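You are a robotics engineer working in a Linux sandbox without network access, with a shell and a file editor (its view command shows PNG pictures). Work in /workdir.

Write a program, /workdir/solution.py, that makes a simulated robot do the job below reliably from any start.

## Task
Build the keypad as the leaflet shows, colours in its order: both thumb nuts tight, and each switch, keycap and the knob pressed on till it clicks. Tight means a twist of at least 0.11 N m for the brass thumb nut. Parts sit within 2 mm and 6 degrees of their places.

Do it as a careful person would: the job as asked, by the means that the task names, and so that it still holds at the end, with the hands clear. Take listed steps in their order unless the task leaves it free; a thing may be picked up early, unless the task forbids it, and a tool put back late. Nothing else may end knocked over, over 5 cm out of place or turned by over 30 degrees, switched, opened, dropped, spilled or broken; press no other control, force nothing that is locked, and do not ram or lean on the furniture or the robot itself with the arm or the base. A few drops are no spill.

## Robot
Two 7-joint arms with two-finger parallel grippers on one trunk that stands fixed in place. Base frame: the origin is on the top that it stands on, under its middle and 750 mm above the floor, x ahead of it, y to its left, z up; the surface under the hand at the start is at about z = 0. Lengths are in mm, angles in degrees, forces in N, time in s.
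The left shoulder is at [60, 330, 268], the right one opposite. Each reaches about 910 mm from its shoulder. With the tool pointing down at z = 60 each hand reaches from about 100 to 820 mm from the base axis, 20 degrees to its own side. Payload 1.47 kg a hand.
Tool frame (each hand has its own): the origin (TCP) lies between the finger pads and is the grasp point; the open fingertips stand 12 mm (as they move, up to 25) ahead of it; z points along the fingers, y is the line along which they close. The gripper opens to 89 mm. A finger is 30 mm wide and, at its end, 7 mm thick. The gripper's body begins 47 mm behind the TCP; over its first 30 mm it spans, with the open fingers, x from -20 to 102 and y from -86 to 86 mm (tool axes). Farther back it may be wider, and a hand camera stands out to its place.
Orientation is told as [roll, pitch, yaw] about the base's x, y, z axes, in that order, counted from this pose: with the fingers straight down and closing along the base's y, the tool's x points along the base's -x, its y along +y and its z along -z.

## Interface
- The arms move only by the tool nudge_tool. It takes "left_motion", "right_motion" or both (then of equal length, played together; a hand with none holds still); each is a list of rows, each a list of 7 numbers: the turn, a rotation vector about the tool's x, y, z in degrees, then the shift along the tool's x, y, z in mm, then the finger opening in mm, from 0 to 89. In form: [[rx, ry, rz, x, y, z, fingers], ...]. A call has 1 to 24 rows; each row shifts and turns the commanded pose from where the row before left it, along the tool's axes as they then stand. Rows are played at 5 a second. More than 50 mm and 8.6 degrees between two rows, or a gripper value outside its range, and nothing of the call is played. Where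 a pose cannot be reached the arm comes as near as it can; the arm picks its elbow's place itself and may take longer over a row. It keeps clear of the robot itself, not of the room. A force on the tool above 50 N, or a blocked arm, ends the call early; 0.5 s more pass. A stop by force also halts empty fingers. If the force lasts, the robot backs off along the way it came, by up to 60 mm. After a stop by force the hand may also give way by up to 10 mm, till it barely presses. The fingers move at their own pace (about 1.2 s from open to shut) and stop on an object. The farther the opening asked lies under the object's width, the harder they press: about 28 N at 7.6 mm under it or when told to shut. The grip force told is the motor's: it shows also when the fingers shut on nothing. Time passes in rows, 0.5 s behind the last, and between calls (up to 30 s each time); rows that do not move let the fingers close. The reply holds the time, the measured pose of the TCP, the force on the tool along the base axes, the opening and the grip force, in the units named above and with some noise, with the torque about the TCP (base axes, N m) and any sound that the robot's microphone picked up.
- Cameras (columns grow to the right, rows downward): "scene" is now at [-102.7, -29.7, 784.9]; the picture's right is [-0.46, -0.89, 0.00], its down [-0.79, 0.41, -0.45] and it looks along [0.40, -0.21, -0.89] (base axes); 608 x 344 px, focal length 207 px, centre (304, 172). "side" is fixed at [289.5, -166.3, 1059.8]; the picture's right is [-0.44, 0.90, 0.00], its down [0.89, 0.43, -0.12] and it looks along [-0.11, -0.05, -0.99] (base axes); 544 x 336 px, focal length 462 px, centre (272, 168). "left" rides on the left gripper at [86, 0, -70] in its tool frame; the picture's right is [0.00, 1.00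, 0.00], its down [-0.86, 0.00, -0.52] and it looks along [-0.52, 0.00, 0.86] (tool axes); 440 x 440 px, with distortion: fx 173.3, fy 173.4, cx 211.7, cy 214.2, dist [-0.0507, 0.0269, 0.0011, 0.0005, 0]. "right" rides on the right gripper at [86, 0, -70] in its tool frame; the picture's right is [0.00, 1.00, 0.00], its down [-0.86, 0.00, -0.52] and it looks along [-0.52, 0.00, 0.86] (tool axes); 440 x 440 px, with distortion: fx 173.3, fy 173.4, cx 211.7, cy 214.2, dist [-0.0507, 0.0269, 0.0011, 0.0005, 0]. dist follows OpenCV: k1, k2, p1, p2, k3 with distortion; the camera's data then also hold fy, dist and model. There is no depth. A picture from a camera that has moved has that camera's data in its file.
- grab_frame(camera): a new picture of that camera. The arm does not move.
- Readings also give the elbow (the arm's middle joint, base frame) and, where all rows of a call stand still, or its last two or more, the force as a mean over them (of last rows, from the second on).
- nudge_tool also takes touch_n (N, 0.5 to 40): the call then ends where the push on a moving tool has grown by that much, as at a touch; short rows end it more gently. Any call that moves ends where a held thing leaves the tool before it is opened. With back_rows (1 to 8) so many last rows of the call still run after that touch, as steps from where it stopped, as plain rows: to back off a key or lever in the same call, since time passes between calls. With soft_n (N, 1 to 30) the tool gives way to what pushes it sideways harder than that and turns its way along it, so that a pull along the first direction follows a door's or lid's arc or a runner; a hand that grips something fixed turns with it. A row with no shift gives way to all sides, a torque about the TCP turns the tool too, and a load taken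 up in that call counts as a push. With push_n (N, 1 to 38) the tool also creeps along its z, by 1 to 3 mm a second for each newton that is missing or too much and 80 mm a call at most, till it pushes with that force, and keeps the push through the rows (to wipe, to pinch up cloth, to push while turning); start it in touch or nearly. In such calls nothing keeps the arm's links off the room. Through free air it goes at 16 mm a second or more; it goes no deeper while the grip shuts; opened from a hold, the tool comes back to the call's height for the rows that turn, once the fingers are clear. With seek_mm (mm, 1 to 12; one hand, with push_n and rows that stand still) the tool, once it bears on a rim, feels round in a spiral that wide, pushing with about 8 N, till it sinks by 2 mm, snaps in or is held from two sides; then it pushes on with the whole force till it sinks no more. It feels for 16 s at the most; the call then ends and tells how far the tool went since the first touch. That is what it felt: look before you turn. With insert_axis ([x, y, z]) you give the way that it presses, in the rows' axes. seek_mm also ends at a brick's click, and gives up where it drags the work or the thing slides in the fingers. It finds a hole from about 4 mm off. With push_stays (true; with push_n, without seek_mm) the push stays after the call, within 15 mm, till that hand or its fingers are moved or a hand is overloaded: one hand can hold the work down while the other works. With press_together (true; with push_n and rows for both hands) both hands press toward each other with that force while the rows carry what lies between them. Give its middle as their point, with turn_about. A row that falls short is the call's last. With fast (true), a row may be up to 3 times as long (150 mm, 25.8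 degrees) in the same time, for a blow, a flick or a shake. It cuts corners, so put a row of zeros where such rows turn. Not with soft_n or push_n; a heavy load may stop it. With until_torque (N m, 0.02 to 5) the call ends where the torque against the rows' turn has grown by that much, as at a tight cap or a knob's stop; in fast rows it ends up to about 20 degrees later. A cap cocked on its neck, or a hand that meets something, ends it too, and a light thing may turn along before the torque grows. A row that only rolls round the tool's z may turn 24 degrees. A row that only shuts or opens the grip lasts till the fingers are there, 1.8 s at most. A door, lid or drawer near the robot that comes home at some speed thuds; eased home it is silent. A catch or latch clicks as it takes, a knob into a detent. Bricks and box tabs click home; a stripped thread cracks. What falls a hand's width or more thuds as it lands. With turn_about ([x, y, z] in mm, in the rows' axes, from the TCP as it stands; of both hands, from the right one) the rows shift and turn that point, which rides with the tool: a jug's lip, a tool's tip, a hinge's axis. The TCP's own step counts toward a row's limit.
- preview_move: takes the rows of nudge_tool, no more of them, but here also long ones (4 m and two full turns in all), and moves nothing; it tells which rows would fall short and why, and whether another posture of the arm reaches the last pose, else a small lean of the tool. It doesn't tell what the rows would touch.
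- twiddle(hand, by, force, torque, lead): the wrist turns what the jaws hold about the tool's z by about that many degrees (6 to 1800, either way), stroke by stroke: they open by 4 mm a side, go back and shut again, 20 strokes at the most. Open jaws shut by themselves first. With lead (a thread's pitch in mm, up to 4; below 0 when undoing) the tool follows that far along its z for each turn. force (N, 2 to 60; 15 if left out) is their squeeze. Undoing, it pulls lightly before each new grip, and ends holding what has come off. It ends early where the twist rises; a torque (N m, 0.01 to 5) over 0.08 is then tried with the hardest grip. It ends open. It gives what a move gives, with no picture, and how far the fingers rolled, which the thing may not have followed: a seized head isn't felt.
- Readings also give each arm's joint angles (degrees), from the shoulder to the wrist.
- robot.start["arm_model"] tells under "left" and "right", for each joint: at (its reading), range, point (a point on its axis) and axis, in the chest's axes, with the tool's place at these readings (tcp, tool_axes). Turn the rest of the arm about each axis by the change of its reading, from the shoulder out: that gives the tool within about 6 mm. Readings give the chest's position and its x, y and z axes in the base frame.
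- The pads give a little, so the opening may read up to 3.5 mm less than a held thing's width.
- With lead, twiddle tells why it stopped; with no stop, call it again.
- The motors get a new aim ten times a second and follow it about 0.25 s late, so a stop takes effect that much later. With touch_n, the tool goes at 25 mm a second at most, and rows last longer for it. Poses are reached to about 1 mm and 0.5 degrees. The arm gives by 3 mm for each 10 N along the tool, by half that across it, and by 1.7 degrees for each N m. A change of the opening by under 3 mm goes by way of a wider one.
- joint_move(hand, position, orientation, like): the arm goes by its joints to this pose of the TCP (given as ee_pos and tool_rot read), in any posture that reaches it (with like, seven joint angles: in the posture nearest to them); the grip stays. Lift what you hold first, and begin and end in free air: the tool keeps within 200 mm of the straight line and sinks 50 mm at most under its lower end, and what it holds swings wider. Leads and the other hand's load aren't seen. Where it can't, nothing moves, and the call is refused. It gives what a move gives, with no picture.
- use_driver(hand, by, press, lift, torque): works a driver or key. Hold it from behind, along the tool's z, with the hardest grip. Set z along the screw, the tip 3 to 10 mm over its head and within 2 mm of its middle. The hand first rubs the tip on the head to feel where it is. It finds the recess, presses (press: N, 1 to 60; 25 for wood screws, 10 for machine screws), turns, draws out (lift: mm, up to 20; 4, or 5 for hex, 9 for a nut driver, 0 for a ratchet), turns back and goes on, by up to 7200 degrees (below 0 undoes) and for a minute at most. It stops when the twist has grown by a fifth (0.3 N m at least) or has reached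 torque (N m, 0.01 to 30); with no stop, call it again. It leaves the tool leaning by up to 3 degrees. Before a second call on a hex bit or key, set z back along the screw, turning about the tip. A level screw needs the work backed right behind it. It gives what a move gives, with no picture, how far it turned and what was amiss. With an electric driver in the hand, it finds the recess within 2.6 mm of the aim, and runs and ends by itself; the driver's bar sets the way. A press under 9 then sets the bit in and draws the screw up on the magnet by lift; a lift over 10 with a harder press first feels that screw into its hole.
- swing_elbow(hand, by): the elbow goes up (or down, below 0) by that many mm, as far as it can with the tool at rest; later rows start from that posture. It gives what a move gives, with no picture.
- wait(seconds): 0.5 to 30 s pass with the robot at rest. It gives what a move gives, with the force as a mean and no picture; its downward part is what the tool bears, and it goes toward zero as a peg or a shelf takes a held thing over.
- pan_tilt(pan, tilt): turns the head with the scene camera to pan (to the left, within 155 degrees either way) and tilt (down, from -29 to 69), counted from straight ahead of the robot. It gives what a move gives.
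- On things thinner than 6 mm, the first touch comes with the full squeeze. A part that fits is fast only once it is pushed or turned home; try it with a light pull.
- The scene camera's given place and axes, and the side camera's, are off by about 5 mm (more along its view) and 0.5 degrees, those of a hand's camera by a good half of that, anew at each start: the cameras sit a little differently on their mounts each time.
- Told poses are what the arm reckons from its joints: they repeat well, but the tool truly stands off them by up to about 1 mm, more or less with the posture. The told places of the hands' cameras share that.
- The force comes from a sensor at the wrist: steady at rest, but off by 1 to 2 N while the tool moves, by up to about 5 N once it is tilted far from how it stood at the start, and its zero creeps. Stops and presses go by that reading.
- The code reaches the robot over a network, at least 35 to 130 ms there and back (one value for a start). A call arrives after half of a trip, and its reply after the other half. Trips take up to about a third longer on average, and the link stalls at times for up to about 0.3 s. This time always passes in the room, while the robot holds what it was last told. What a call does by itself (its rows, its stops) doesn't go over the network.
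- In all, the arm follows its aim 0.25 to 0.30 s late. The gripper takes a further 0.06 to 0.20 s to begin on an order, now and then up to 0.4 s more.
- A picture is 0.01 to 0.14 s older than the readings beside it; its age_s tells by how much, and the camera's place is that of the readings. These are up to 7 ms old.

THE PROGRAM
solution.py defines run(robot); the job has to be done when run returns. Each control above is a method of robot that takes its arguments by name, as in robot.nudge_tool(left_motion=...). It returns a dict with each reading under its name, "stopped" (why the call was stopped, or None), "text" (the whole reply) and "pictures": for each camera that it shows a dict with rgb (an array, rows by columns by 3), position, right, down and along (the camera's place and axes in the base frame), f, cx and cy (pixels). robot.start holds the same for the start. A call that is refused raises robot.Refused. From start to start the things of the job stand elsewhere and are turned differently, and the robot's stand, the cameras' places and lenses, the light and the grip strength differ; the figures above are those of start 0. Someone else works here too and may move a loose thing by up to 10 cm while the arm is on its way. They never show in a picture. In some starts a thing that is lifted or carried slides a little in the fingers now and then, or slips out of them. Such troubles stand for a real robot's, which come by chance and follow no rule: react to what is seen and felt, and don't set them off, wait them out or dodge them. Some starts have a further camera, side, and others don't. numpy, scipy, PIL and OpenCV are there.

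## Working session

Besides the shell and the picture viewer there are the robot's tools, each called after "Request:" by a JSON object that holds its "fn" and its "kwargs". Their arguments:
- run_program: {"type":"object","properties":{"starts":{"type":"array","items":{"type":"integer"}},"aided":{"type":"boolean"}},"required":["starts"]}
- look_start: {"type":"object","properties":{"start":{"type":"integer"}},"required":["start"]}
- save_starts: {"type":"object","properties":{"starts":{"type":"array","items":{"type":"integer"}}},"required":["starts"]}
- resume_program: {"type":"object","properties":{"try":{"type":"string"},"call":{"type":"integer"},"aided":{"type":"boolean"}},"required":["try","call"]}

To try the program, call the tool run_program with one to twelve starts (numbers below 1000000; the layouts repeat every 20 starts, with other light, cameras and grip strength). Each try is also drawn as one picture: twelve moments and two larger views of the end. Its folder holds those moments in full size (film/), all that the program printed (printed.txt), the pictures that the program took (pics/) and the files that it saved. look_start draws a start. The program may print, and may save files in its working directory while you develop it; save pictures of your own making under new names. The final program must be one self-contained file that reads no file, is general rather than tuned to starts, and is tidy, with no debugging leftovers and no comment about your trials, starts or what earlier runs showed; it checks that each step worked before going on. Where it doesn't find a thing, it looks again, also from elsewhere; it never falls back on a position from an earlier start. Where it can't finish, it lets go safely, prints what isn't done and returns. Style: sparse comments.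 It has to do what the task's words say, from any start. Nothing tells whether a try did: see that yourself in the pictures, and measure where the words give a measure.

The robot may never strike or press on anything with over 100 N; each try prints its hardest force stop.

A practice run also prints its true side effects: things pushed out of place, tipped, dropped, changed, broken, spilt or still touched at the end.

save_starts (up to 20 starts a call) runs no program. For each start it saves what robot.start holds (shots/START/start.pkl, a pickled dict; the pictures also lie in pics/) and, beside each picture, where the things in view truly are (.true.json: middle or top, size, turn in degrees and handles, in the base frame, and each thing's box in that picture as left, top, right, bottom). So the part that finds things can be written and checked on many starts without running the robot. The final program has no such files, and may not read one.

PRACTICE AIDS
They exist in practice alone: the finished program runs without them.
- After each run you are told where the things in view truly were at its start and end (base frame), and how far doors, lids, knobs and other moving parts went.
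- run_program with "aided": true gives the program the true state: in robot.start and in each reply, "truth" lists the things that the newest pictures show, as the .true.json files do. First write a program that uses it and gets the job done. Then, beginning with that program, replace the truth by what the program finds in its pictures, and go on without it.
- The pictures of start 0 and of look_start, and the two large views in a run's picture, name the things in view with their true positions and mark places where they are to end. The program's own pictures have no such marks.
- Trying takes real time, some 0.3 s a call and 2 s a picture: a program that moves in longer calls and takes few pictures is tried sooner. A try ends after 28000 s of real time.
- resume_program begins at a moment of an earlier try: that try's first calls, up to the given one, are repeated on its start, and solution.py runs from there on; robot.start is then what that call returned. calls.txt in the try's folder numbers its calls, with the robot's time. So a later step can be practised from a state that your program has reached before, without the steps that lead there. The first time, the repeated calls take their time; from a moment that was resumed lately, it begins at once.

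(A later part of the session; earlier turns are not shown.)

```bash
cd /workdir; cat src/e_job.py; cat exp/dbg.py; cat exp/r2.py
```

```text
# ---------------------------------------------------------------- gripping

BOARD_TOP, PLATE_TOP, STUD_TOP = 25.6, 30.6, 40.
# Per kind: width in the fingers, fingertips above its foot, its foot when home, the top of what it goes on, push.
FITS = {'switch': (13.5, 7.5, 25.7, PLATE_TOP, 6), 'keycap': (17.6, 4, 37, 41, 4),
        'nut': (15.5, 4, 35.5, STUD_TOP, 4), 'knob': (20.8, 6, 31.6, 45, 8)}
FINGER = np.array([[x * half, y, z] for x in np.linspace(-1, 1, 7)
                   for half, y, z in ((13, 0, 0), (13, 7, 0), (16, 0, -4), (16, 8, -4), (16, 11, -12), (16, 17, -30))])


def unrolled(body, by):
    """A long part's axes, with its roll lessened by up to that angle; the fingers will take up the rest."""
    roll = np.degrees(np.arctan2(body.rot[2, 1], body.rot[2, 2]))
    return body.rot @ turn([-np.clip(roll, -by, by), 0, 0])


def board_grips(board):
    """Grips are (cost, point between the fingertips, tool axes, width, opening). The thin board is taken by its encoder."""
    return [(cost + 4 * by, board.at(ENCODER, 0, 1.2), unrolled(board, by) @ upright(yaw), 12, 26)
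            for (yaw, cost), by in product(((0, 0), (180, 60), (90, 90), (-90, 90)), (5, 10, 15))]


def plate_grips(plate):
    return [(.5 * abs(x) + 60 - opening, plate.at(x, 0, -6.5), unrolled(plate, 4) @ upright(yaw), WIDTH, opening)
            for x, yaw, opening in product((0, -20, 20, -45, 45, -70, 70), (0, 180), (60, 52))]


def upright_grips(part):
    """Keys are held off centre, so that the fingers will stay clear of the key that was set before."""
    width, rise = FITS[part.shape.kind][:2]
    offsets, turns = (((0,), 15), ((6, -6, 9, -9), 90))[not part.shape.round]
    foot = part.at(0, 0, rise - part.shape.height / 2)
    return [(2 * abs(offset) + 3 * (offset < 0) + 2 * (11 - gap), foot + offset * upright(yaw)[:, 0], upright(yaw), width, part.shape.width + gap)
            for yaw, offset, gap in product(part.yaw + np.arange(0, 360, turns), offsets, (11, 6))]


def lean_of(axis):
    """Pitch of the tool that would stand this axis, given in the tool's axes, upright."""
    return np.degrees(np.arctan2(axis[0], -axis[2]))


def tipped_grips(part):
    axis = part.rot[:, 2]
    level = np.cross(axis, UP) if part.tilt < 170 else part.rot[:, 0]
    sides = [level / norm(level)] if part.shape.round else [side for side in part.rot.T[:2] if abs(side[2]) < .6]
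    grips = []
    for side, sign, pitch, offset, gap in product(sides, (1, -1), (0, -15, 15), (0, -6, 6), (12, 7)):
        down = side * side[2] - UP
        down /= norm(down)
        rot = np.column_stack([np.cross(sign * side, down), sign * side, down]) @ turn([0, pitch, 0])
        lean = lean_of(axis @ rot)
        cost = 2 * abs(lean - np.clip(lean, -20, 60)) + .3 * abs(pitch) + .3 * abs(lean) + 2 * abs(offset) + 2 * (12 - gap)
        grips.append((cost, part.pos + rot @ [offset, 0, 3], rot, part.shape.width, part.shape.width + gap))
    return grips


class Job:
    def __init__(self, robot):
        self.robot = robot
        self.hand = Hand(robot, 'right')
        self.bench = Bench(robot, self.hand)
        self.held = self.source = self.board = None

    def plan(self, body, grips, goal):
        """The best grip that is clear of obstacles and lets the arm reach the goal: (body in the tool, width, opening), posture."""
        options = []
        for cost, point, rot, width, opening in grips:
            local = FINGER + [0, opening / 2, 0]
            fingers = point + np.vstack([local, local * [1, -1, 1]]) @ rot.T
            lack = max(0, np.max(self.bench.height_at(fingers) + 1.2 - fingers[:, 2]))
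            clutter = self.bench.clutter_at(fingers[fingers[:, 2] < 24 - lack])
            if lack < 4.5:
                pos = point + (lack / rot[2, 2] - tip_ahead(width)) * rot[:, 2]
                held = body.within(Body(pos, rot))
                cost += 10 * lack + 300 * clutter.max(initial=0) + 8 * clutter.sum()
                options.append((cost, [(pos, rot), (pos - 45 * rot[:, 2], rot), *goal(held)], opening, (held, width, opening)))
        return self.hand.choose(options)

    def take(self, body, plan, stayed, outline):
        """Go over the grip, make sure that the thing still lies there, and lift it."""
        hand = self.hand
        (held, width, opening), flipped = plan
        pos, rot = held.tool_for(body.pos, body.rot)
        if abs(hand.opening - opening) > 3 or hand.opening < opening:
            hand.grip(opening)
        hand.travel(pos - 45 * rot[:, 2], rot, flipped)
        if not stayed(self.bench.snap()):
            raise Trouble('it has moved')
        pos, rot = held.tool_for(body.pos, body.rot)
        hand.line(pos - 20 * rot[:, 2], rot, step=14)
        if not hand.line(pos, rot, step=5, touch_n=4) and norm(hand.pos - pos) > 2:
            hand.line(hand.aim - 30 * rot[:, 2])
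            self.bench.shun(pos, rot, opening)
            raise Trouble('the fingers met something')
        held.pos += (pos - hand.pos) @ rot * [1, 0, 1]
        hand.grip(0)
        if abs(hand.width - width) > 2.5:
            hand.grip(opening)
            raise Trouble('the fingers did not get it')
        side = held.rot[:, abs(held.rot[1]).argmax()]
        held.rot = turn(np.degrees(np.cross(side, [0, side[1], 0]))) @ held.rot
        self.held, self.source, hand.load = held, body, held.pos + outline @ held.rot.T
        self.bench.forget(body)
        hand.rise(max(TRAVEL_Z, hand.pos[2] + 50))
        self.check_grip()

    def check_grip(self):
        if self.hand.width < 8:
            self.held, self.hand.load = None, np.zeros((0, 3))
            raise Trouble('it slipped out of the fingers')

    def release(self, gap=9):
        hand = self.hand
        hand.grip(hand.width + gap)
        self.held, hand.load = None, np.zeros((0, 3))

    def in_hand(self, edges=None, tint=None):
        return Body(self.hand.pos + self.hand.rot @ self.held.pos, self.hand.rot @ self.held.rot, edges, tint)

    def set_down(self):
        """Put a long part back where it lay, a small one as upright as can be on a free place."""
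        hand, held, source = self.hand, self.held, self.source
        if isinstance(source, Part):
            lean, options = lean_of(held.rot[:, 2]), []
            for (cost, place), yaw, share in product(self.bench.free_places(hand.pos), range(0, 360, 30), (1, .8, 0)):
                rot = upright(yaw) @ turn([0, share * np.clip(lean, -20, 60), 0])
                pos = at_height(place - rot @ held.pos, MAT_Z + .5)
                pos[2] -= min((FINGER + [0, 0, tip_ahead(hand.width)]) @ rot[2]).clip(max=rot[2] @ held.pos - source.shape.depth(rot @ held.rot))
                body = hand.hull(pos, rot)[0]
                if np.min(body[:, 2] - self.bench.height_at(body)) > 12:
                    options.append((cost + 4 * (1 - share) * abs(lean), [(pos, rot), (pos + 55 * UP, rot)], None, (pos, rot)))
            (pos, rot), _ = hand.choose(options)
        else:
            pos, rot = held.tool_for(source.pos, source.rot)
        hand.travel(pos + 55 * UP, rot)
        hand.line(pos + 12 * UP, rot)
        hand.line(pos, rot, step=3, touch_n=3)
        if isinstance(source, Part):
            self.bench.expect(source.shape, self.in_hand().pos)
        self.release()
        hand.line(hand.aim - 25 * rot[:, 2] + 10 * UP, step=12)
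        hand.rise()

    # ------------------------------------------------------------ board and plate

    def lay(self, finder, grips, base, top, thick):
        """Put the board or the plate over the studs, onto the base."""
        hand, bench = self.hand, self.bench
        body, views = bench.locate_long(finder)
        if finder is find_board:
            face_encoder(body, views)
        if bench.lies_home(body, top):
            return body
        bench.scan(views, body.pos, 130, body)

        def over_studs(held, z, x=0., y=0.):
            return held.tool_for(at_height(base.at(x, y, 0), z), spin(base.yaw))

        plan = self.plan(body, grips(body), lambda held: [over_studs(held, z) for z in (top, 65)])
        bench.sight(base, *over_studs(plan[0][0], 60), plan[1])
        bench.high_views = bench.high_views if finder is find_board else []
        self.take(body, plan, lambda view: bench.refit(body, views, view), box_edges(0, 0, LENGTH + 4, WIDTH + 4, -thick, 20)[:, :3])
        while hand.room(hand.pos, hand.rot) < 5 and hand.pos[2] < 200:
            hand.rise(hand.pos[2] + 40)
        hand.travel(*over_studs(self.held, 65))
        self.check_grip()
        carried = self.in_hand(body.edges, body.tint)
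        fit_edges([carried], [bench.snap()], (5, 3, 2, 1.5), .1 * np.r_[1, 1, 1, 1 - abs(base.rot[:2, 0]), 1])
        self.held, start = carried.within(hand), STUD_TOP + thick + 2.5
        for x, y in sorted(product(.7 * np.arange(-3, 4), .6 * np.arange(-2, 3)), key=lambda shift: np.hypot(shift[0], 1.3 * shift[1])):
            hand.settle(*over_studs(self.held, start, x, y))
            hand.line(hand.aim - (start - top) * UP, step=2, touch_n=3)
            if self.in_hand().pos[2] < top + 4:
                break
            hand.line(at_height(hand.aim, over_studs(self.held, start + 2)[0][2]))
        else:
            raise Trouble('it would not go over the studs')
        self.release(12)
        hand.rise()
        body.pos, body.rot = at_height(base.pos, top), base.rot
        bench.measure(body)
        if not bench.lies_home(body, top):
            bench.high_views = []
            raise Trouble('it does not lie flat on the case')
        return body

    def mount_board(self):
        self.board = self.lay(find_board, board_grips, self.bench.case, BOARD_TOP, BOARD_THICK)

    def mount_plate(self):
        plate = self.lay(find_plate, plate_grips, self.board, PLATE_TOP, PLATE_THICK)
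        self.bench.keypad = Body(at_height(plate.pos, PLATE_TOP), spin(plate.yaw), PLATE_EDGES)

    # ------------------------------------------------------------ the small parts

    def pose_over(self, held, x, foot, shape):
        """Tool pose that brings a held part over a place of the row, the fingers' overhang toward the knob."""
        keypad = self.bench.keypad
        rot = keypad.rot @ upright(180 * (held.pos[0] < 3))
        return at_height(keypad.at(x, 0, 0), foot + shape.height / 2) - rot @ held.pos, rot

    def fetch(self, name, x):
        """Get a part into the fingers, upright; one that lies tipped is first stood up."""
        bench = self.bench
        for _ in range(5):
            part, views = bench.find(name)
            outline = part.shape.points[::8]

            def stayed(view):
                return bench.confirm(part, views, view)

            if part.tilt < 8:
                plan = self.plan(part, upright_grips(part), lambda held: [self.pose_over(held, x, 35, part.shape)])
                return self.take(part, plan, stayed, outline)
            self.take(part, self.plan(part, tipped_grips(part), lambda held: []), stayed, outline)
            self.set_down()
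        raise Trouble('it would not stand upright')

    def foot_height(self):
        return self.in_hand().pos[2] - self.source.shape.height / 2

    def bring(self, name, x):
        """Fetch a part and lower it softly into its place."""
        hand, bench, shape = self.hand, self.bench, SHAPES[name]
        _, _, home, entry, force = FITS[shape.kind]
        self.fetch(name, x)
        pos, rot = self.pose_over(self.held, x, 62, shape)
        views = []
        for place in (pos - 70 * rot[:, 0], pos):
            if hand.strain(place, rot, hand.flipped) < np.inf:
                hand.travel(place, rot)
                self.check_grip()
                views.append(bench.snap())
        bench.track_keypad(views, x if shape.kind in ('switch', 'nut') else None)
        self.check_hold(views)
        hand.line(*self.pose_over(self.held, x, entry + 8, shape), step=12)
        hand.settle(*self.pose_over(self.held, x, entry + 2, shape))
        self.check_grip()
        hand.sounds.clear()
        hand.push(force, 12)
        for _ in range(2):
            if self.foot_height() > home + 2.5 and not self.clicked:
                hand.push(*((force, 8) if shape.kind == 'keycap' else (9, 8)), **({} if shape.kind == 'keycap' else {'seek_mm': 3}))
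        if self.foot_height() > home + 2.5 and not self.clicked:
            hand.push(1, 3)
            raise Trouble('it would not go in')
        hand.push(1, 3)

    def check_hold(self, views):
        pass

    @property
    def clicked(self):
        return [sound for sound in self.hand.sounds if sound in ('snap', 'pop')][-1:] == ['snap']

    def snap_on(self, name, x):
        """Set a switch, a keycap or the knob, and press on it with shut fingers till it clicks."""
        hand, shape = self.hand, SHAPES[name]
        self.bring(name, x)
        held, outline, home = self.held, hand.load, FITS[shape.kind][2]
        self.release()
        hand.line(hand.aim + (shape.height + 3) * UP, step=10)
        for force in (12, 16):
            if not self.clicked:
                hand.grip(0)
                pos, rot = self.pose_over(held, x, home, shape)
                hand.sync()
                hand.line(at_height(pos, home + shape.height + 4 + tip_ahead(0)), rot, step=8)
                hand.push(4, 5)
                hand.push(force, 6)
                hand.push(1, 4)
                hand.line(hand.aim + 8 * UP)
        if not self.clicked:
            hand.grip(shape.width + 9)
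            hand.sync()
            hand.line(*self.pose_over(held, x, home + 1, shape), step=5, touch_n=4)
            hand.grip(0)
            self.held, hand.load = held, outline
            raise Trouble('it did not click')
        hand.rise()

    def roll_to(self, angle, **options):
        by = angle - self.hand.joints[6]
        count = int(abs(by) / 24) + 1
        self.hand.rows([np.array([0, 0, by / count, 0, 0, 0])] * count, **options)
        return by

    def screw_on(self, x):
        """Run a thumb nut down its stud in long strokes of the wrist, then tighten it."""
        hand = self.hand
        self.bring('brass nut', x)
        held, turned = self.held, 0
        for _ in range(10):
            turned = self.roll_to(168, until_torque=.08)
            if 'torque' in hand.stopped:
                break
            hand.grip(26)
            hand.line(hand.aim - turned / 380 * UP)
            self.roll_to(-168)
            hand.grip(0)
        reply = self.robot.twiddle(hand=hand.side, by=720, force=15, torque=.17, lead=1.)
        hand.read(reply)
        hand.sync()
        foot = self.foot_height()
        self.release(0)
        hand.rise()
        if 'rose to the torque' not in reply['text'] or foot > PLATE_TOP + 2.5:
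            raise Trouble('it did not get tight')

    # ------------------------------------------------------------ the whole job

    def recover(self):
        """Lift the hand and put down what it holds."""
        self.hand.sync()
        self.hand.rise()
        if self.held and self.hand.width < 8:
            self.held, self.hand.load = None, np.zeros((0, 3))
        if self.held:
            self.set_down()

    def attempt(self, title, step, *arguments):
        for _ in range(6):
            try:
                return step(*arguments)
            except (Trouble, self.robot.Refused) as error:
                print(f'{title}: {error}')
                self.recover()
        raise Trouble(title)

    def build(self):
        Hand(self.robot, 'left').park()
        self.attempt('finding the case', self.bench.explore)
        order = self.attempt('reading the leaflet', self.bench.read_leaflet)
        self.attempt('the board', self.mount_board)
        self.attempt('the plate', self.mount_plate)
        for x in (-STUD, STUD):
            self.attempt('a thumb nut', self.screw_on, x)
        for name, x in [(f'{colour} {kind}', x) for kind in ('switch', 'keycap') for colour, x in zip(order, HOLES)] + [('black knob', ENCODER)]:
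            self.attempt(f'the {name}', self.snap_on, name, x)
        self.hand.rise(200)


import pickle, time
class Spy:
    """Practice wrapper: keeps truth, clock and pictures for offline checks."""
    def __init__(s, robot):
        s.r = robot; s.start = robot.start; s.Refused = robot.Refused; s.T = []; s.clock = robot.start['clock']; s.log = []; s.ev = []; s.out = open('log.txt', 'w'); s.n = 0
    def __getattr__(s, k):
        def call(**kw):
            try: r = getattr(s.r, k)(**kw)
            except s.Refused as e:
                s.say('REFUSED', k, {a: np.round(b).astype(int).tolist() for a, b in kw.items() if isinstance(b, list) and 'motion' not in a}, str(e)[:100]); raise
            s.n += 1; s.clock = r.get('clock', s.clock)
            if k == 'grab_frame': s.T = r.get('truth', []); s.pic = r['pictures']['right']
            h = [l for l in r['text'].split('\n') if l.startswith(('heard', 'stopped', 'seek', 'fingers rolled'))]
            if h: s.say('  *', k, {a: b for a, b in kw.items() if not isinstance(b, list) and a != 'hand'}, r.get('right_ee_pos'), r.get('right_wrist_force'), ' | '.join(x.replace('(right hand)', '').replace('the force on the tool changed by as much as was asked', 'touch').split('; the commanded')[0][:150] for x in h))
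            return r
        return call
    def say(s, *a):
        print('%4.0f #%d' % (s.clock, s.n), *[np.round(x, 2) if isinstance(x, (np.ndarray, float, np.floating)) else x for x in a], file=s.out, flush=True)
    def true(s, name, near=None):
        c = [t for t in s.T if t['name'].replace('key switch', 'switch').replace('thumb ', '').replace('volume', 'black') == name]
        return min(c, key=lambda t: 0 if near is None else norm(np.array(t['centre']) - near), default=None)

def spy_on(robot):
    np.set_printoptions(suppress=True, linewidth=200)
    R = Spy(robot); job = Job(R); b = job.bench; h = job.hand; tag = ['']
    def hook(obj, name, after=None, before=None):
        f = getattr(obj, name)
        def g(*a, **k):
            t = time.process_time(); tag.append(name)
            if before: before(*a)
            try: r = f(*a, **k)
            finally: tag.pop()
            if after: after(r, time.process_time() - t, *a)
            return r
        setattr(obj, name, g)
    def snapped(v, t):
        R.log.append(dict(tag='/'.join(tag), pos=h.pos, rot=h.rot, q=h.joints, w=h.width, cam={k: v for k, v in R.pic.items() if k != 'rgb'}, truth=R.T, corr=b.correction.copy(), clock=R.clock,
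                          held=job.held and (job.held.pos.copy(), job.held.rot, getattr(job.source, 'shape', None) and job.source.shape.name)))
    hook(b, 'snap', snapped)
    def vs(p):
        t = R.true(p.shape.name, p.pos)
        return (p.shape.name, p.pos, 'tilt', round(p.tilt), 'm', p.match, 'e', p.edge) + (('err', p.pos - t['centre'], 0 if p.shape.round else round(wrap(p.yaw - t['yaw'], 90), 1), t['tilt']) if t else ())
    def tl(n):
        t = R.true(n); return (t['centre'], t['yaw'], t['tilt']) if t else None
    hook(b, 'explore', lambda r, t: R.say('explore', t, b.case.pos, b.case.yaw, b.case.match, b.mat.pos, b.correction, len(R.log)))
    hook(b, 'read_leaflet', lambda r, t: R.say('leaflet', t, r))
    hook(b, 'measure', lambda r, t, body, *a: R.say('measure', t, body.pos, body.yaw, body.tilt, body.match, tl('circuit board' if body.tint else 'switch plate')))
    hook(b, 'refit', lambda r, t, body, *a: R.say('refit', r, body.pos, body.yaw, body.tilt, body.match, tl('circuit board' if body.tint else 'switch plate')))
    hook(b, 'search', lambda r, t, *a: R.say('search', t, *a, len(R.log), ', '.join('%s %.2f %d %d' % (p.shape.name, p.credit, *p.pos[:2]) for p in b.parts)))
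    hook(b, 'inspect', lambda r, t, g: R.say('inspect', t, g.shape.name, len(r[1]), *(vs(r[0]) if r[0] else (None, g.pos))))
    hook(b, 'confirm', lambda r, t, p, *a: R.say('confirm', r, *vs(p)))
    hook(b, 'track_keypad', lambda r, t, *a: R.say('keypad', b.keypad.pos, b.keypad.yaw, b.keypad.match, h.flipped))
    hook(job, 'plan', lambda r, t, *a: R.say('plan', t, r[0][0].pos, r[0][1:], 'flip', r[1], 'yaw', heading(r[0][0].tool_for(a[0].pos, a[0].rot)[1][:, 1]) - 90))
    hook(job, 'take', lambda r, t, *a: R.say('took', h.width))
    hook(b, 'sight', lambda r, t, body, *a: R.say('sight', body.pos, body.yaw, body.match, a[2]))
    hook(h, 'settle', lambda r, t, p, rot: R.say('  settle', h.pos - p, h.aim - p, turn_of(h.rot @ rot.T)))
    hook(h, 'fold', lambda r, t, *a: R.say('fold', *a))
    hook(h, 'push', lambda r, t, *a: R.say('  push', *a, h.pos, h.force, job.held and job.foot_height()))
    hook(job, 'release', before=lambda *a: R.say('release', h.pos, h.force, job.held and job.in_hand().pos, job.held and job.in_hand().tilt))
    def hold(r, t, *a):
        t = R.true(job.source.shape.name, job.in_hand().pos)
        if t: R.say('hold err', (t['centre'] - job.in_hand().pos) @ h.rot, t['tilt'], r)
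    hook(job, 'check_hold', hold)
    hook(job, 'set_down', before=lambda: R.say('set down'))
    hook(job, 'recover', before=lambda: R.say('RECOVER'))
    hook(job, 'attempt', before=lambda *a: R.say('==', a[0]))
    fe = globals()['fit_edges']
    def fit_spy(bodies, views, reaches, *a):
        p = bodies[0].pos, bodies[0].rot; fe(bodies, views, reaches, *a)
        if len(tag) <= 2 and job.held and len(views) == 1 and not isinstance(job.source, Part): R.say('in hand', (bodies[0].pos - p[0]) @ p[1], turn_of(p[1].T @ bodies[0].rot), bodies[0].match, bodies[0].pos, tl('circuit board' if bodies[0].tint else 'switch plate'))
    globals()['fit_edges'] = fit_spy
    return R, job

def guarded(R, f):
    import traceback
    try: f()
    except Exception: print(traceback.format_exc()[-900:])
    finally: pickle.dump(R.log, open('log.pkl', 'wb')); R.say('end'); print('clock', R.clock)

def run(robot):
    R, job = spy_on(robot)
    def attempt(title, step, *arguments):
        R.say('==', title)
        for _ in range(3):
            try:
                return step(*arguments)
            except (Trouble, R.Refused) as error:
                R.say('TROUBLE', title, str(error)[:100])
                job.recover()
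        print('FAILED', title)
        if 'board' in title or 'plate' in title or R.clock > 900: raise Trouble(title)
    job.attempt = attempt
    guarded(R, job.build)
```

```bash
cd /workdir; ls runs | tail -20; cat vt.py; cat tools.py; cat lg.sh lg1.sh mk.sh
```

```text
019_start38
020_start0
020_start2
021_start11
021_start15
021_start16
021_start18
021_start19
021_start4
021_start5
021_start9
022_start0
022_start11
022_start15
022_start16
022_start19
022_start2
022_start4
022_start5
023_start0
from tools import *
import time
def lib(*names):
    S={}; exec(''.join(open(f'/workdir/src/{n}.py').read() for n in names),S); return {k:v for k,v in S.items() if not k.startswith('__')}
SETS=(22,23,24,25,26,27,29,30,35,38)
def views(S,s,corr=None):
    L=data(19,s); corr=np.zeros(6) if corr is None else corr
    for l in L: l['v']=S['View'](l['pic'],l['pos'],l['rot'],l['w'],corr)
    return L,corr
def tru(L,name):
    for l in L:
        for t in l['truth']:
            if t['name']==name: return t
def things(L):
    T=[]
    for l in L:
        for t in l['truth']:
            if t['size'][0]<50 and not any(u['name']==t['name'] and np.linalg.norm(np.subtract(u['centre'],t['centre']))<4 for u in T): T.append(t)
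    return T
def short(n): return n.replace('key switch','switch').replace('thumb ','').replace('volume','black').rstrip('2')
def show(S,part,patches,k=3):
    ims=[]
    for p in patches:
        c,sl=p.draw(part.shape,part.pos,part.rot); m,col,_=p.compare(part.shape,part.pos,part.rot)
        r=np.abs(m.ravel()[:p.rgb.size].reshape(p.rgb.shape))*900
        ims.append(np.vstack([up(p.rgb,k),up(sl*255+c[...,2:]*255+(1-c.sum(-1,keepdims=True))*60,k),up(r,k)]))
    return ims

def setup(S,s):
    cal=pickle.load(open('/workdir/tmp/cal19.pkl','rb'))
    L,corr=views(S,s,cal[s]-[0,0,.35,0,0,0]); V=[l['v'] for l in L]; yp=tru(L,'switch plate')['centre'][1]
    white=np.median(S['mosaic'](V[:5],S['grid'](np.array([170,yp-200,6.]),*np.eye(3)[:2],(160,650),4)).reshape(-1,3),0); white/=white.mean()
    return L,V,yp,white,S['Body']([250.9,yp+125,6],S['spin'](-90))

ALL=('a_arm','b_view','c_parts','d_bench','e_job')
def runlog(S,run,s):
    L=data(run,s)
    corr=L[-1]['corr'].copy()
    for l in L: l['v']=S['View'](l['pic'],l['pos'],l['rot'],l['w'],corr)
    return L
import pickle, json, glob, numpy as np, cv2
from PIL import Image
def start(i): return pickle.load(open(f'/workdir/shots/{i}/start.pkl','rb'))
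def truth(i):
    d={}
    for f in glob.glob(f'/workdir/shots/{i}/pics/*.true.json'):
        for t in json.load(open(f))['things']:
            d[(t['name'],tuple(t['centre']))]=t
    return list(d.values())
def up(img,k,box=None):
    if box: img=img[box[1]:box[3],box[0]:box[2]]
    return cv2.resize(img,None,fx=k,fy=k,interpolation=cv2.INTER_CUBIC)
def save(img,name): Image.fromarray(np.clip(img,0,255).astype(np.uint8)).save('/workdir/tmp/'+name+'.png')
def ortho(p,x0,x1,y0,y1,z,k):
    # picture as the robot sees it: up = +x, right = -y
    xs=np.arange(x1,x0,-1/k); ys=np.arange(y1,y0,-1/k)
    P=np.stack(np.broadcast_arrays(xs[:,None],ys[None,:],z+0.),-1)
    uv=proj(p,P)
    return cv2.remap(p['rgb'],uv[...,0].astype(np.float32),uv[...,1].astype(np.float32),cv2.INTER_CUBIC)
def proj(p,P):
    d=np.asarray(P,float)-p['position']
    zz=np.maximum(d@np.asarray(p['along']),1e-3)
    x=d@np.asarray(p['right'])/zz;y=d@np.asarray(p['down'])/zz
    if 'dist' in p:
        k1,k2,p1,p2,k3=p['dist']; r2=x*x+y*y; g=1+k1*r2+k2*r2*r2+k3*r2**3
        x,y=x*g+2*p1*x*y+p2*(r2+2*x*x),y*g+p1*(r2+2*y*y)+2*p2*x*y
    return np.stack([p['cx']+p['f']*x,p['cy']+p.get('fy',p['f'])*y],-1)
def load(path):
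    p=json.load(open(path.replace('.png','.json')))
    for k in ('position','right','down','along','dist'):
        if k in p: p[k]=np.array(p[k],float)
    p['rgb']=np.array(Image.open(path).convert('RGB'))
    p['name']=path.split('/')[-1]
    return p
def pics(run,cam=''):
    import os
    d=glob.glob(f'/workdir/runs/{int(run):03d}_*')[0]
    return [load(f) for f in sorted(glob.glob(d+f'/pics/*{cam}.png'))]
def sheet(ims,cols,name,labels=None):
    h=max(i.shape[0] for i in ims); w=max(i.shape[1] for i in ims)
    rows=-(-len(ims)//cols); out=np.zeros((rows*h,cols*w,3),np.uint8)
    for n,i in enumerate(ims):
        i=np.ascontiguousarray(np.clip(i,0,255).astype(np.uint8))
        if i.ndim==2: i=np.dstack([i]*3)
        if labels: cv2.putText(i,str(labels[n]),(3,14),0,0.45,(255,255,0),1)
        out[n//cols*h:n//cols*h+i.shape[0],n%cols*w:n%cols*w+i.shape[1]]=i
    save(out,name)
def ray(p,u,v):
    K=np.array([[p['f'],0,p['cx']],[0,p.get('fy',p['f']),p['cy']],[0,0,1.]])
    x,y=cv2.undistortPoints(np.array([[[u,v]]],float),K,np.array(p.get('dist',np.zeros(5)),float))[0,0]
    d=x*p['right']+y*p['down']+p['along']; return d/np.linalg.norm(d)
def tri(obs):
    A=np.zeros((3,3));b=np.zeros(3)
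    for p,u,v in obs:
        d=ray(p,u,v);m=np.eye(3)-np.outer(d,d);A+=m;b+=m@p['position']
    return np.linalg.solve(A,b)
def onz(p,u,v,z):
    d=ray(p,u,v); return p['position']+d*(z-p['position'][2])/d[2]
def plane(p,o,eu,ev,w,h,k):
    a=np.arange(0,w,1/k);b=np.arange(0,h,1/k)
    P=np.array(o)+a[None,:,None]*np.array(eu)+b[:,None,None]*np.array(ev)
    uv=proj(p,P)
    return cv2.remap(p['rgb'],uv[...,0].astype(np.float32),uv[...,1].astype(np.float32),cv2.INTER_CUBIC)
np.set_printoptions(precision=2,suppress=True,linewidth=170)
def data(run,s):
    d=f'/workdir/runs/{run:03d}_start{s}'
    L=pickle.load(open(d+'/log.pkl','rb')); F=sorted(glob.glob(d+'/pics/*_right.png'))[1:]
    assert len(F)==len(L),(len(F),len(L))
    for l,f in zip(L,F):
        l['pic']=dict(l['cam'],rgb=np.array(Image.open(f).convert('RGB')))
        for k in ('position','right','down','along','dist'): l['pic'][k]=np.array(l['pic'][k],float)
    return L
#!/bin/bash
# lg.sh RUN PATTERN [WIDTH]
for d in $(ls -d runs/$(printf %03d $1)_* | sort -V); do echo "--- $d"; grep -E "$2" $d/log.txt | sed 's/  */ /g;s/\[ /[/g;s/ \]/]/g' | cut -c1-${3:-170}; done
#!/bin/bash
# lg1.sh RUN START FROM TO [EXCLUDE] [WIDTH]
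awk -v a=$3 -v b=$4 '$1>=a && $1<=b' runs/$(printf %03d $1)_start$2/log.txt | grep -vE "${5:-^$}" | sed 's/  */ /g;s/\[ /[/g;s/ \]/]/g;s/^ //' | cut -c1-${6:-170}
#!/bin/bash
./build.sh src/a_arm.py src/b_view.py src/c_parts.py src/d_bench.py src/e_job.py exp/dbg.py "$@"
```

```bash
cd /workdir; cat exp/r3.py; cat runs/023*/printed.txt | head -80
```

```text
def run(robot):
    R, job = spy_on(robot); h = job.hand; h.wall = np.array([345., -150, 0]); out = {'fine': [], 'map': []}
    def go():
        Hand(R, 'left').park()
        for flipped in (False, True):
            p0, r0 = np.array([293., -345, 100]), upright(-90)
            h.travel(p0, r0, flipped)
            def rec(tag): out['fine'].append((flipped, tag, h.aim - p0, h.pos - p0, turn_of(h.rot @ r0.T), h.joints))
            for i in range(5): h.stay(1); rec('stay')
            for ax in (0, 1):
                for d in [.25] * 8 + [-.25] * 8: h.line(h.aim + d * np.eye(3)[ax]); rec('step%d' % ax)
            for d in [.1] * 6 + [-.1] * 6: h.line(h.aim, spin(d) @ h.aim_rot); rec('yaw')
            for dx in (0, 0, 0, .3, .6, .9, 0):
                h.line(p0 + [dx, 0, 6], r0); h.line(p0 + [dx, 0, 0], r0, step=2); rec('down')
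                h.line(p0 + [dx, 0, -3], r0, step=1); rec('down more')
            if not flipped: p1 = np.array([300., -150, 90])
            else: p1 = np.array([250., -250, 90])
            for yaw in range(0, 360, 45):
                for y0, ys in ((-440, (-450, -410, -370, -330)), (-200, (-290, -250, -200, -150, -110)), (0, (-60, 0, 60, 120, 170))):
                    if not flipped and y0 < -100: continue
                    try: h.travel([250, y0, 130], upright(yaw), flipped)
                    except Trouble: continue
                    for y in ys:
                        rows, at = [], h.aim
                        for to in [[250, y, 90], [250, y, 40]] + [[x, y, 40] for x in range(240, 59, -10)]:
                            rows.append([0, 0, 0, *map(float, (to - at) @ h.aim_rot), 26.]); at = np.array(to, float)
                        out['map'].append((flipped, yaw, y, R.preview_move(right_motion=rows)['text']))
    h.grip(26)
    guarded(R, go); pickle.dump(out, open('out.pkl', 'wb'))
clock 271.3
```

```bash
cd /workdir; ./lg.sh 22 'twiddle' 260; for s in 2 4 16 19; do echo "--- $s"; awk '/== the board/,/== a thumb/' runs/022_start$s/log.txt | grep -E '==|in hand|touch|release|sight|plan|measure' | sed 's/  */ /g;s/\[ /[/g;s/ \]/]/g' | cut -c1-150 | head -32; done
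```

```text
--- runs/022_start0
--- runs/022_start2
 326 #193 * twiddle {'by': 720, 'force': 15, 'torque': 0.17, 'lead': 1.0} [293.2, -92.0, 57.4] [-0.2, 0.1, -0.3] fingers rolled: 253.0 | stopped: the twist at the wrist rose to the torque asked for
 458 #255 * twiddle {'by': 720, 'force': 15, 'torque': 0.17, 'lead': 1.0} [292.6, -279.2, 58.1] [-0.3, 0.2, 0.0] fingers rolled: 62.0 | stopped: the twist at the wrist rose to the torque asked for
--- runs/022_start4
 344 #210 * twiddle {'by': 720, 'force': 15, 'torque': 0.17, 'lead': 1.0} [291.9, -192.9, 58.3] [-0.1, -0.2, -0.5] fingers rolled: 38.0 | stopped: the twist at the wrist rose to the torque asked for
 461 #273 * twiddle {'by': 720, 'force': 15, 'torque': 0.17, 'lead': 1.0} [290.9, -378.1, 61.0] [-0.1, -0.3, -0.3] fingers rolled: 12.0 | stopped: the twist at the wrist rose to the torque asked for
--- runs/022_start5
--- runs/022_start11
--- runs/022_start15
--- runs/022_start16
 532 #412 * twiddle {'by': 720, 'force': 15, 'torque': 0.17, 'lead': 1.0} [292.4, -92.5, 57.2] [0.1, -0.3, 0.2] fingers rolled: 285.0 | stopped: it turns too hard, or the strokes slip, at about 0.13 N m
 666 #458 * twiddle {'by': 720, 'force': 15, 'torque': 0.17, 'lead': 1.0} [293.1, -92.5, 62.4] [0.4, -0.5, 0.7] fingers rolled: 720.0
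--- runs/022_start19
 354 #229 * twiddle {'by': 720, 'force': 15, 'torque': 0.17, 'lead': 1.0} [292.7, -191.6, 58.2] [-0.1, -0.3, 0.0] fingers rolled: 17.0 | stopped: the twist at the wrist rose to the torque asked for
 467 #290 * twiddle {'by': 720, 'force': 15, 'torque': 0.17, 'lead': 1.0} [292.8, -379.0, 59.6] [0.2, -0.2, -0.3] fingers rolled: 20.0 | stopped: the twist at the wrist rose to the torque asked for
--- 2
 34 #24 == the board
 42 #31 measure 0.59 [168.18 46.59 7.89] -96.44 1.04 0.93 ([168.0, 47.0, 16.0], -96.0, 0)
 42 #31 plan 0.03 [58.9 -0.01 26.22] (12, 26) flip False yaw -96.43
 48 #37 sight [292.79 -185.13 22.91] -90.09 0.91 False
 60 #46 in hand [-0.31 0.08 -0.3] [0. -0.36 0.09] 0.89 [293.31 -185.03 65.28] ([293.0, -185.0, 73.0], -90.0, 0)
 67 #52 release [293. -244.6 52.3] [0.1 0.2 0.] [293.16 -185.53 26.58] 0.16
 75 #60 measure 0.48 [293.08 -185.71 26.07] -89.9 0.31 0.61 ([293.0, -186.0, 34.0], -90.0, 0)
 75 #60 == the plate
 85 #66 measure 0.44 [198.71 -309.77 21.23] -90.07 0.51 0.97 ([199.0, -310.0, 19.0], -90.0, 0)
 85 #66 plan 0.56 [45. 0.06 17.28] (42.0, 60) flip True yaw 89.93
 101 #74 sight [293.11 -185.46 26.23] -89.85 0.63 True
 115 #84 in hand [0.49 -0.45 0.56] [-0. 0.2 -0.33] 0.85 [292.67 -185.86 65.74] ([293.0, -186.0, 63.0], -90.0, 0)
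 123 #90 * nudge_tool {'touch_n': 3} [293.5, -139.8, 48.2] [-0.2, 0.0, 0.7] stopped in row 9 : touch
 123 #90 release [293.5 -139.8 48.2] [-0.2 0. 0.7] [293.07 -185.59 31.62] 0.32
 130 #98 measure 0.8 [293.21 -185.29 30.65] -90.18 0.14 0.94 ([294.0, -185.0, 28.0], -90.0, 0)
 130 #98 == a thumb nut
--- 4
 35 #24 == the board
 44 #32 measure 0.61 [191.3 -36.78 13.22] -93.82 3.88 0.88 ([191.0, -36.0, 22.0], 86.0, 4)
 44 #32 plan 0.13 [58.9 0.03 26.22] (12, 26) flip False yaw 86.19
 49 #38 sight [293.54 -284.43 23.23] -90.18 0.92 False
 72 #51 in hand [-0.49 0.28 0.46] [0. 0.05 -0.18] 0.85 [294.82 -284. 65.58] ([294.0, -284.0, 73.0], -90.0, 0)
 80 #57 * nudge_tool {'touch_n': 3} [293.1, -343.8, 52.7] [-0.1, -0.2, 0.3] stopped in row 10 : touch
 80 #57 release [293.1 -343.8 52.7] [-0.1 -0.2 0.3] [293.36 -284.5 26.68] 0.11
 86 #65 measure 0.41 [293.25 -283.96 25.9] -89.78 0.65 0.48 ([293.0, -285.0, 34.0], -90.0, 0)
 86 #65 == the plate
 109 #73 measure 0.77 [197.5 -409.3 22.12] -89.98 0.23 0.68 ([199.0, -410.0, 19.0], -90.0, 0)
 109 #73 plan 0.91 [-0. 0.02 17.27] (42.0, 60) flip True yaw -269.98
 119 #79 sight [291.55 -284.52 27.39] -90.03 0.65 True
 132 #89 in hand [-0.28 -0.11 -1.18] [-0. 0.51 -0.07] 0.79 [292.27 -284.4 63.75] ([294.0, -285.0, 61.0], -90.0, 1)
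 140 #95 * nudge_tool {'touch_n': 3} [291.6, -284.1, 49.2] [-0.1, 0.2, 0.0] stopped in row 9 : touch
 140 #95 release [291.6 -284.1 49.2] [-0.1 0.2 0.] [291.5 -284.56 31.26] 0.15
 147 #103 measure 0.94 [291.23 -285.04 31.56] -90.06 0.31 0.82 ([293.0, -285.0, 28.0], -90.0, 0)
 147 #103 == a thumb nut
--- 16
 43 #28 == the board
 50 #35 measure 0.53 [161.26 25.82 6.91] -88.68 15.41 0.88 ([159.0, 26.0, 15.0], 91.0, 12)
 50 #35 plan 0.23 [58.9 -0.1 26.21] (12, 26) flip False yaw -268.64
 56 #41 sight [293.1 -185.24 22.58] -89.99 0.89 False
 88 #60 in hand [-0.46 -0.26 -0.72] [-0. -0.2 -0.04] 0.96 [292.82 -184.93 64.34] ([293.0, -185.0, 73.0], -90.0, 4)
 94 #66 * nudge_tool {'touch_n': 3} [293.8, -244.3, 66.8] [-0.9, 0.7, -0.5] stopped in row 4 : touch
 100 #73 * nudge_tool {'touch_n': 3} [293.8, -243.5, 66.9] [-0.9, -0.1, -0.6] stopped in row 4 : touch
 107 #80 release [293.8 -244.4 53.6] [-1. -0.6 1.] [293.43 -185.44 27.05] 0.2
 113 #88 measure 0.46 [293.36 -185.44 25.33] -89.96 0.4 0.56 ([294.0, -186.0, 34.0], -90.0, 0)
 113 #88 == the plate
 122 #94 measure 0.49 [198.77 -309.93 20.78] -90.0 0.09 0.99 ([199.0, -310.0, 19.0], -90.0, 0)
 122 #94 plan 0.99 [20. 0. 17.27] (42.0, 52) flip True yaw 90.0
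 139 #102 sight [293.35 -185.43 26.62] -89.96 0.56 True
 165 #123 measure 0.66 [198.92 -309.7 21.08] -89.95 0.17 1.0 ([199.0, -310.0, 19.0], -90.0, 0)
 165 #123 plan 0.59 [-70. 0.01 17.27] (42.0, 52) flip True yaw -269.95
 173 #129 sight [293.31 -185.79 26.7] -89.99 0.67 True
 184 #138 in hand [-0.77 0.16 -4.25] [0. -2.2 -0.04] 0.71 [293.45 -185.46 61.14] ([293.0, -187.0, 63.0], -90.0, 0)
 190 #144 * nudge_tool {'touch_n': 3} [293.1, -257.7, 66.6] [-0.2, -0.5, -0.1] stopped in row 4 : touch
 196 #151 * nudge_tool {'touch_n': 3} [294.0, -255.6, 65.3] [-0.4, 1.2, -1.7] stopped in row 4 : touch
 202 #158 * nudge_tool {'touch_n': 3} [293.7, -258.1, 66.5] [-0.1, -0.5, -0.2] stopped in row 4 : touch
 208 #165 * nudge_tool {'touch_n': 3} [292.4, -257.3, 66.5] [-0.2, -0.2, 0.2] stopped in row 4 : touch
 213 #172 * nudge_tool {'touch_n': 3} [294.1, -258.0, 66.4] [-0.2, -0.4, 0.3] stopped in row 4 : touch
 219 #179 * nudge_tool {'touch_n': 3} [292.0, -257.8, 66.3] [0.0, -0.3, 0.3] stopped in row 3 : touch
 225 #186 * nudge_tool {'touch_n': 3} [293.7, -255.9, 65.1] [0.1, 1.2, -1.3] stopped in row 4 : touch
 231 #193 * nudge_tool {'touch_n': 3} [292.8, -258.6, 66.1] [0.0, -0.3, 0.1] stopped in row 3 : touch
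 237 #200 * nudge_tool {'touch_n': 3} [293.7, -258.6, 66.3] [-0.1, -0.3, 0.2] stopped in row 3 : touch
 244 #207 * nudge_tool {'touch_n': 3} [292.8, -255.4, 56.4] [-0.3, 1.3, -1.1] stopped in row 8 : touch
 250 #214 * nudge_tool {'touch_n': 3} [292.9, -259.1, 66.2] [-0.1, -0.6, 0.4] stopped in row 3 : touch
 256 #221 * nudge_tool {'touch_n': 3} [291.6, -256.8, 66.2] [0.0, -0.1, -0.2] stopped in row 3 : touch
 262 #228 * nudge_tool {'touch_n': 3} [294.2, -258.1, 66.3] [0.1, -0.5, 0.5] stopped in row 3 : touch
 268 #235 * nudge_tool {'touch_n': 3} [292.1, -257.0, 66.0] [-0.2, -0.5, 0.1] stopped in row 4 : touch
 274 #242 * nudge_tool {'touch_n': 3} [293.0, -256.3, 65.9] [-0.4, 0.0, -1.0] stopped in row 4 : touch
--- 19
 35 #24 == the board
 44 #32 measure 0.7 [175.86 -72.27 7.85] -175.56 0.73 0.9 ([176.0, -73.0, 16.0], 5.0, 0)
 44 #32 plan 0.04 [58.9 0. 26.22] (12, 26) flip False yaw 4.43
 50 #38 sight [293.62 -285.22 22.96] -90.05 0.93 False
 64 #48 in hand [-0.27 0.46 0.33] [0. 0.28 -0.41] 0.88 [294.08 -284.83 64.84] ([294.0, -285.0, 73.0], -90.0, 0)
 71 #54 * nudge_tool {'touch_n': 3} [294.3, -343.8, 56.1] [-0.4, -0.1, 1.2] stopped in row 10 : touch
 78 #61 * nudge_tool {'touch_n': 3} [293.5, -343.3, 55.6] [-0.2, 0.2, -0.1] stopped in row 10 : touch
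 86 #68 * nudge_tool {'touch_n': 3} [293.3, -344.5, 55.7] [-0.5, 0.2, 0.7] stopped in row 10 : touch
 94 #75 * nudge_tool {'touch_n': 3} [293.4, -343.9, 55.0] [0.3, -0.2, -0.4] stopped in row 10 : touch
 94 #75 release [293.4 -343.9 55.] [0.3 -0.2 -0.4] [293.41 -285.02 29.14] 0.12
 101 #83 measure 0.4 [293.49 -285.29 25.4] -89.88 1.34 0.49 ([293.0, -286.0, 34.0], -90.0, 0)
 101 #83 == the plate
 124 #91 measure 0.76 [199.36 -410.02 20.84] -90.13 0.42 0.95 ([199.0, -410.0, 19.0], -90.0, 0)
 124 #91 plan 0.68 [-45. 0.03 17.28] (42.0, 60) flip True yaw 89.87
 141 #101 sight [293.54 -285.68 25.77] -89.91 0.55 True
 154 #110 in hand [0.6 0.27 -1.99] [-0. -1.19 -0.2] 0.65 [293.99 -285.78 62.64] ([293.0, -286.0, 63.0], -90.0, 1)
 161 #116 release [293.6 -330.3 50.] [0.2 -0.4 -0.1] [293.72 -285.54 31.02] 0.21
 168 #124 measure 0.75 [293.29 -285.72 30.58] -90.04 0.25 0.86 ([293.0, -286.0, 28.0], -90.0, 0)
 168 #124 == a thumb nut
```

```bash
cd /workdir; ./lg.sh 22 'TROUBLE' 120; cat t9.py | head -40
```

```text
--- runs/022_start0
 38 #29 TROUBLE reading the leaflet the leaflet could not be read
 46 #38 TROUBLE reading the leaflet the leaflet could not be read
 54 #47 TROUBLE reading the leaflet the leaflet could not be read
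 139 #119 TROUBLE the board a long part is not to be seen
 352 #276 TROUBLE a thumb nut the brass nut is not to be seen
 462 #343 TROUBLE a thumb nut the brass nut is not to be seen
 577 #409 TROUBLE a thumb nut the brass nut is not to be seen
 687 #475 TROUBLE a thumb nut the brass nut is not to be seen
 796 #541 TROUBLE a thumb nut the brass nut is not to be seen
 917 #605 TROUBLE a thumb nut the brass nut is not to be seen
--- runs/022_start2
 566 #341 TROUBLE the blue switch the fingers met something
 575 #349 TROUBLE the blue switch the fingers met something
 584 #357 TROUBLE the blue switch the fingers met something
 676 #416 TROUBLE the white switch the fingers met something
 686 #424 TROUBLE the white switch the fingers met something
 696 #432 TROUBLE the white switch the fingers met something
 894 #592 TROUBLE the blue keycap it did not click
1156 #762 TROUBLE the blue keycap the blue keycap is not to be seen
1425 #926 TROUBLE the blue keycap the blue keycap is not to be seen
--- runs/022_start4
1158 #765 TROUBLE the purple keycap it did not click
1193 #779 TROUBLE the purple keycap it has moved
1204 #786 TROUBLE the purple keycap it has moved
--- runs/022_start5
 39 #29 TROUBLE reading the leaflet the leaflet could not be read
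 47 #38 TROUBLE reading the leaflet the leaflet could not be read
 53 #47 TROUBLE reading the leaflet the leaflet could not be read
 270 #186 TROUBLE a thumb nut the brass nut is not to be seen
 389 #252 TROUBLE a thumb nut the brass nut is not to be seen
 510 #318 TROUBLE a thumb nut the brass nut is not to be seen
 628 #384 TROUBLE a thumb nut the brass nut is not to be seen
 747 #448 TROUBLE a thumb nut the brass nut is not to be seen
 862 #514 TROUBLE a thumb nut the brass nut is not to be seen
--- runs/022_start11
 35 #28 TROUBLE reading the leaflet the leaflet could not be read
 42 #37 TROUBLE reading the leaflet the leaflet could not be read
 50 #46 TROUBLE reading the leaflet the leaflet could not be read
 82 #72 TROUBLE the board the arm cannot get there
 88 #78 TROUBLE the board the arm cannot get there
 94 #84 TROUBLE the board the arm cannot get there
--- runs/022_start15
 102 #83 TROUBLE the board a long part is not to be seen
 159 #136 TROUBLE the board a long part is not to be seen
 222 #189 TROUBLE the board a long part is not to be seen
--- runs/022_start16
 145 #108 TROUBLE the plate the fingers met something
 533 #414 TROUBLE a thumb nut it did not get tight
 668 #460 TROUBLE a thumb nut it did not get tight
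 980 #656 TROUBLE a thumb nut the brass nut is not to be seen
--- runs/022_start19
 895 #601 TROUBLE the blue keycap it would not go in
 963 #646 TROUBLE the white keycap it has moved
 969 #651 TROUBLE the white keycap it has moved
 975 #656 TROUBLE the white keycap it has moved
from vt import *
S=lib(*ALL); globals().update(S)
L=runlog(S,22,15)
V=[l['v'] for l in L if l['pos'][2]>200][:6]; print([v.pos for v in V])
P=grid(np.array([100,-60,12.]),*np.eye(3)[:2],(380,300),.6)
ims=[mosaic(V,P)[::-1,::-1]]
ims+=[l['pic']['rgb'] for l in L if l['tag'].endswith('measure')][:3]
sheet(ims,4,'a')
```

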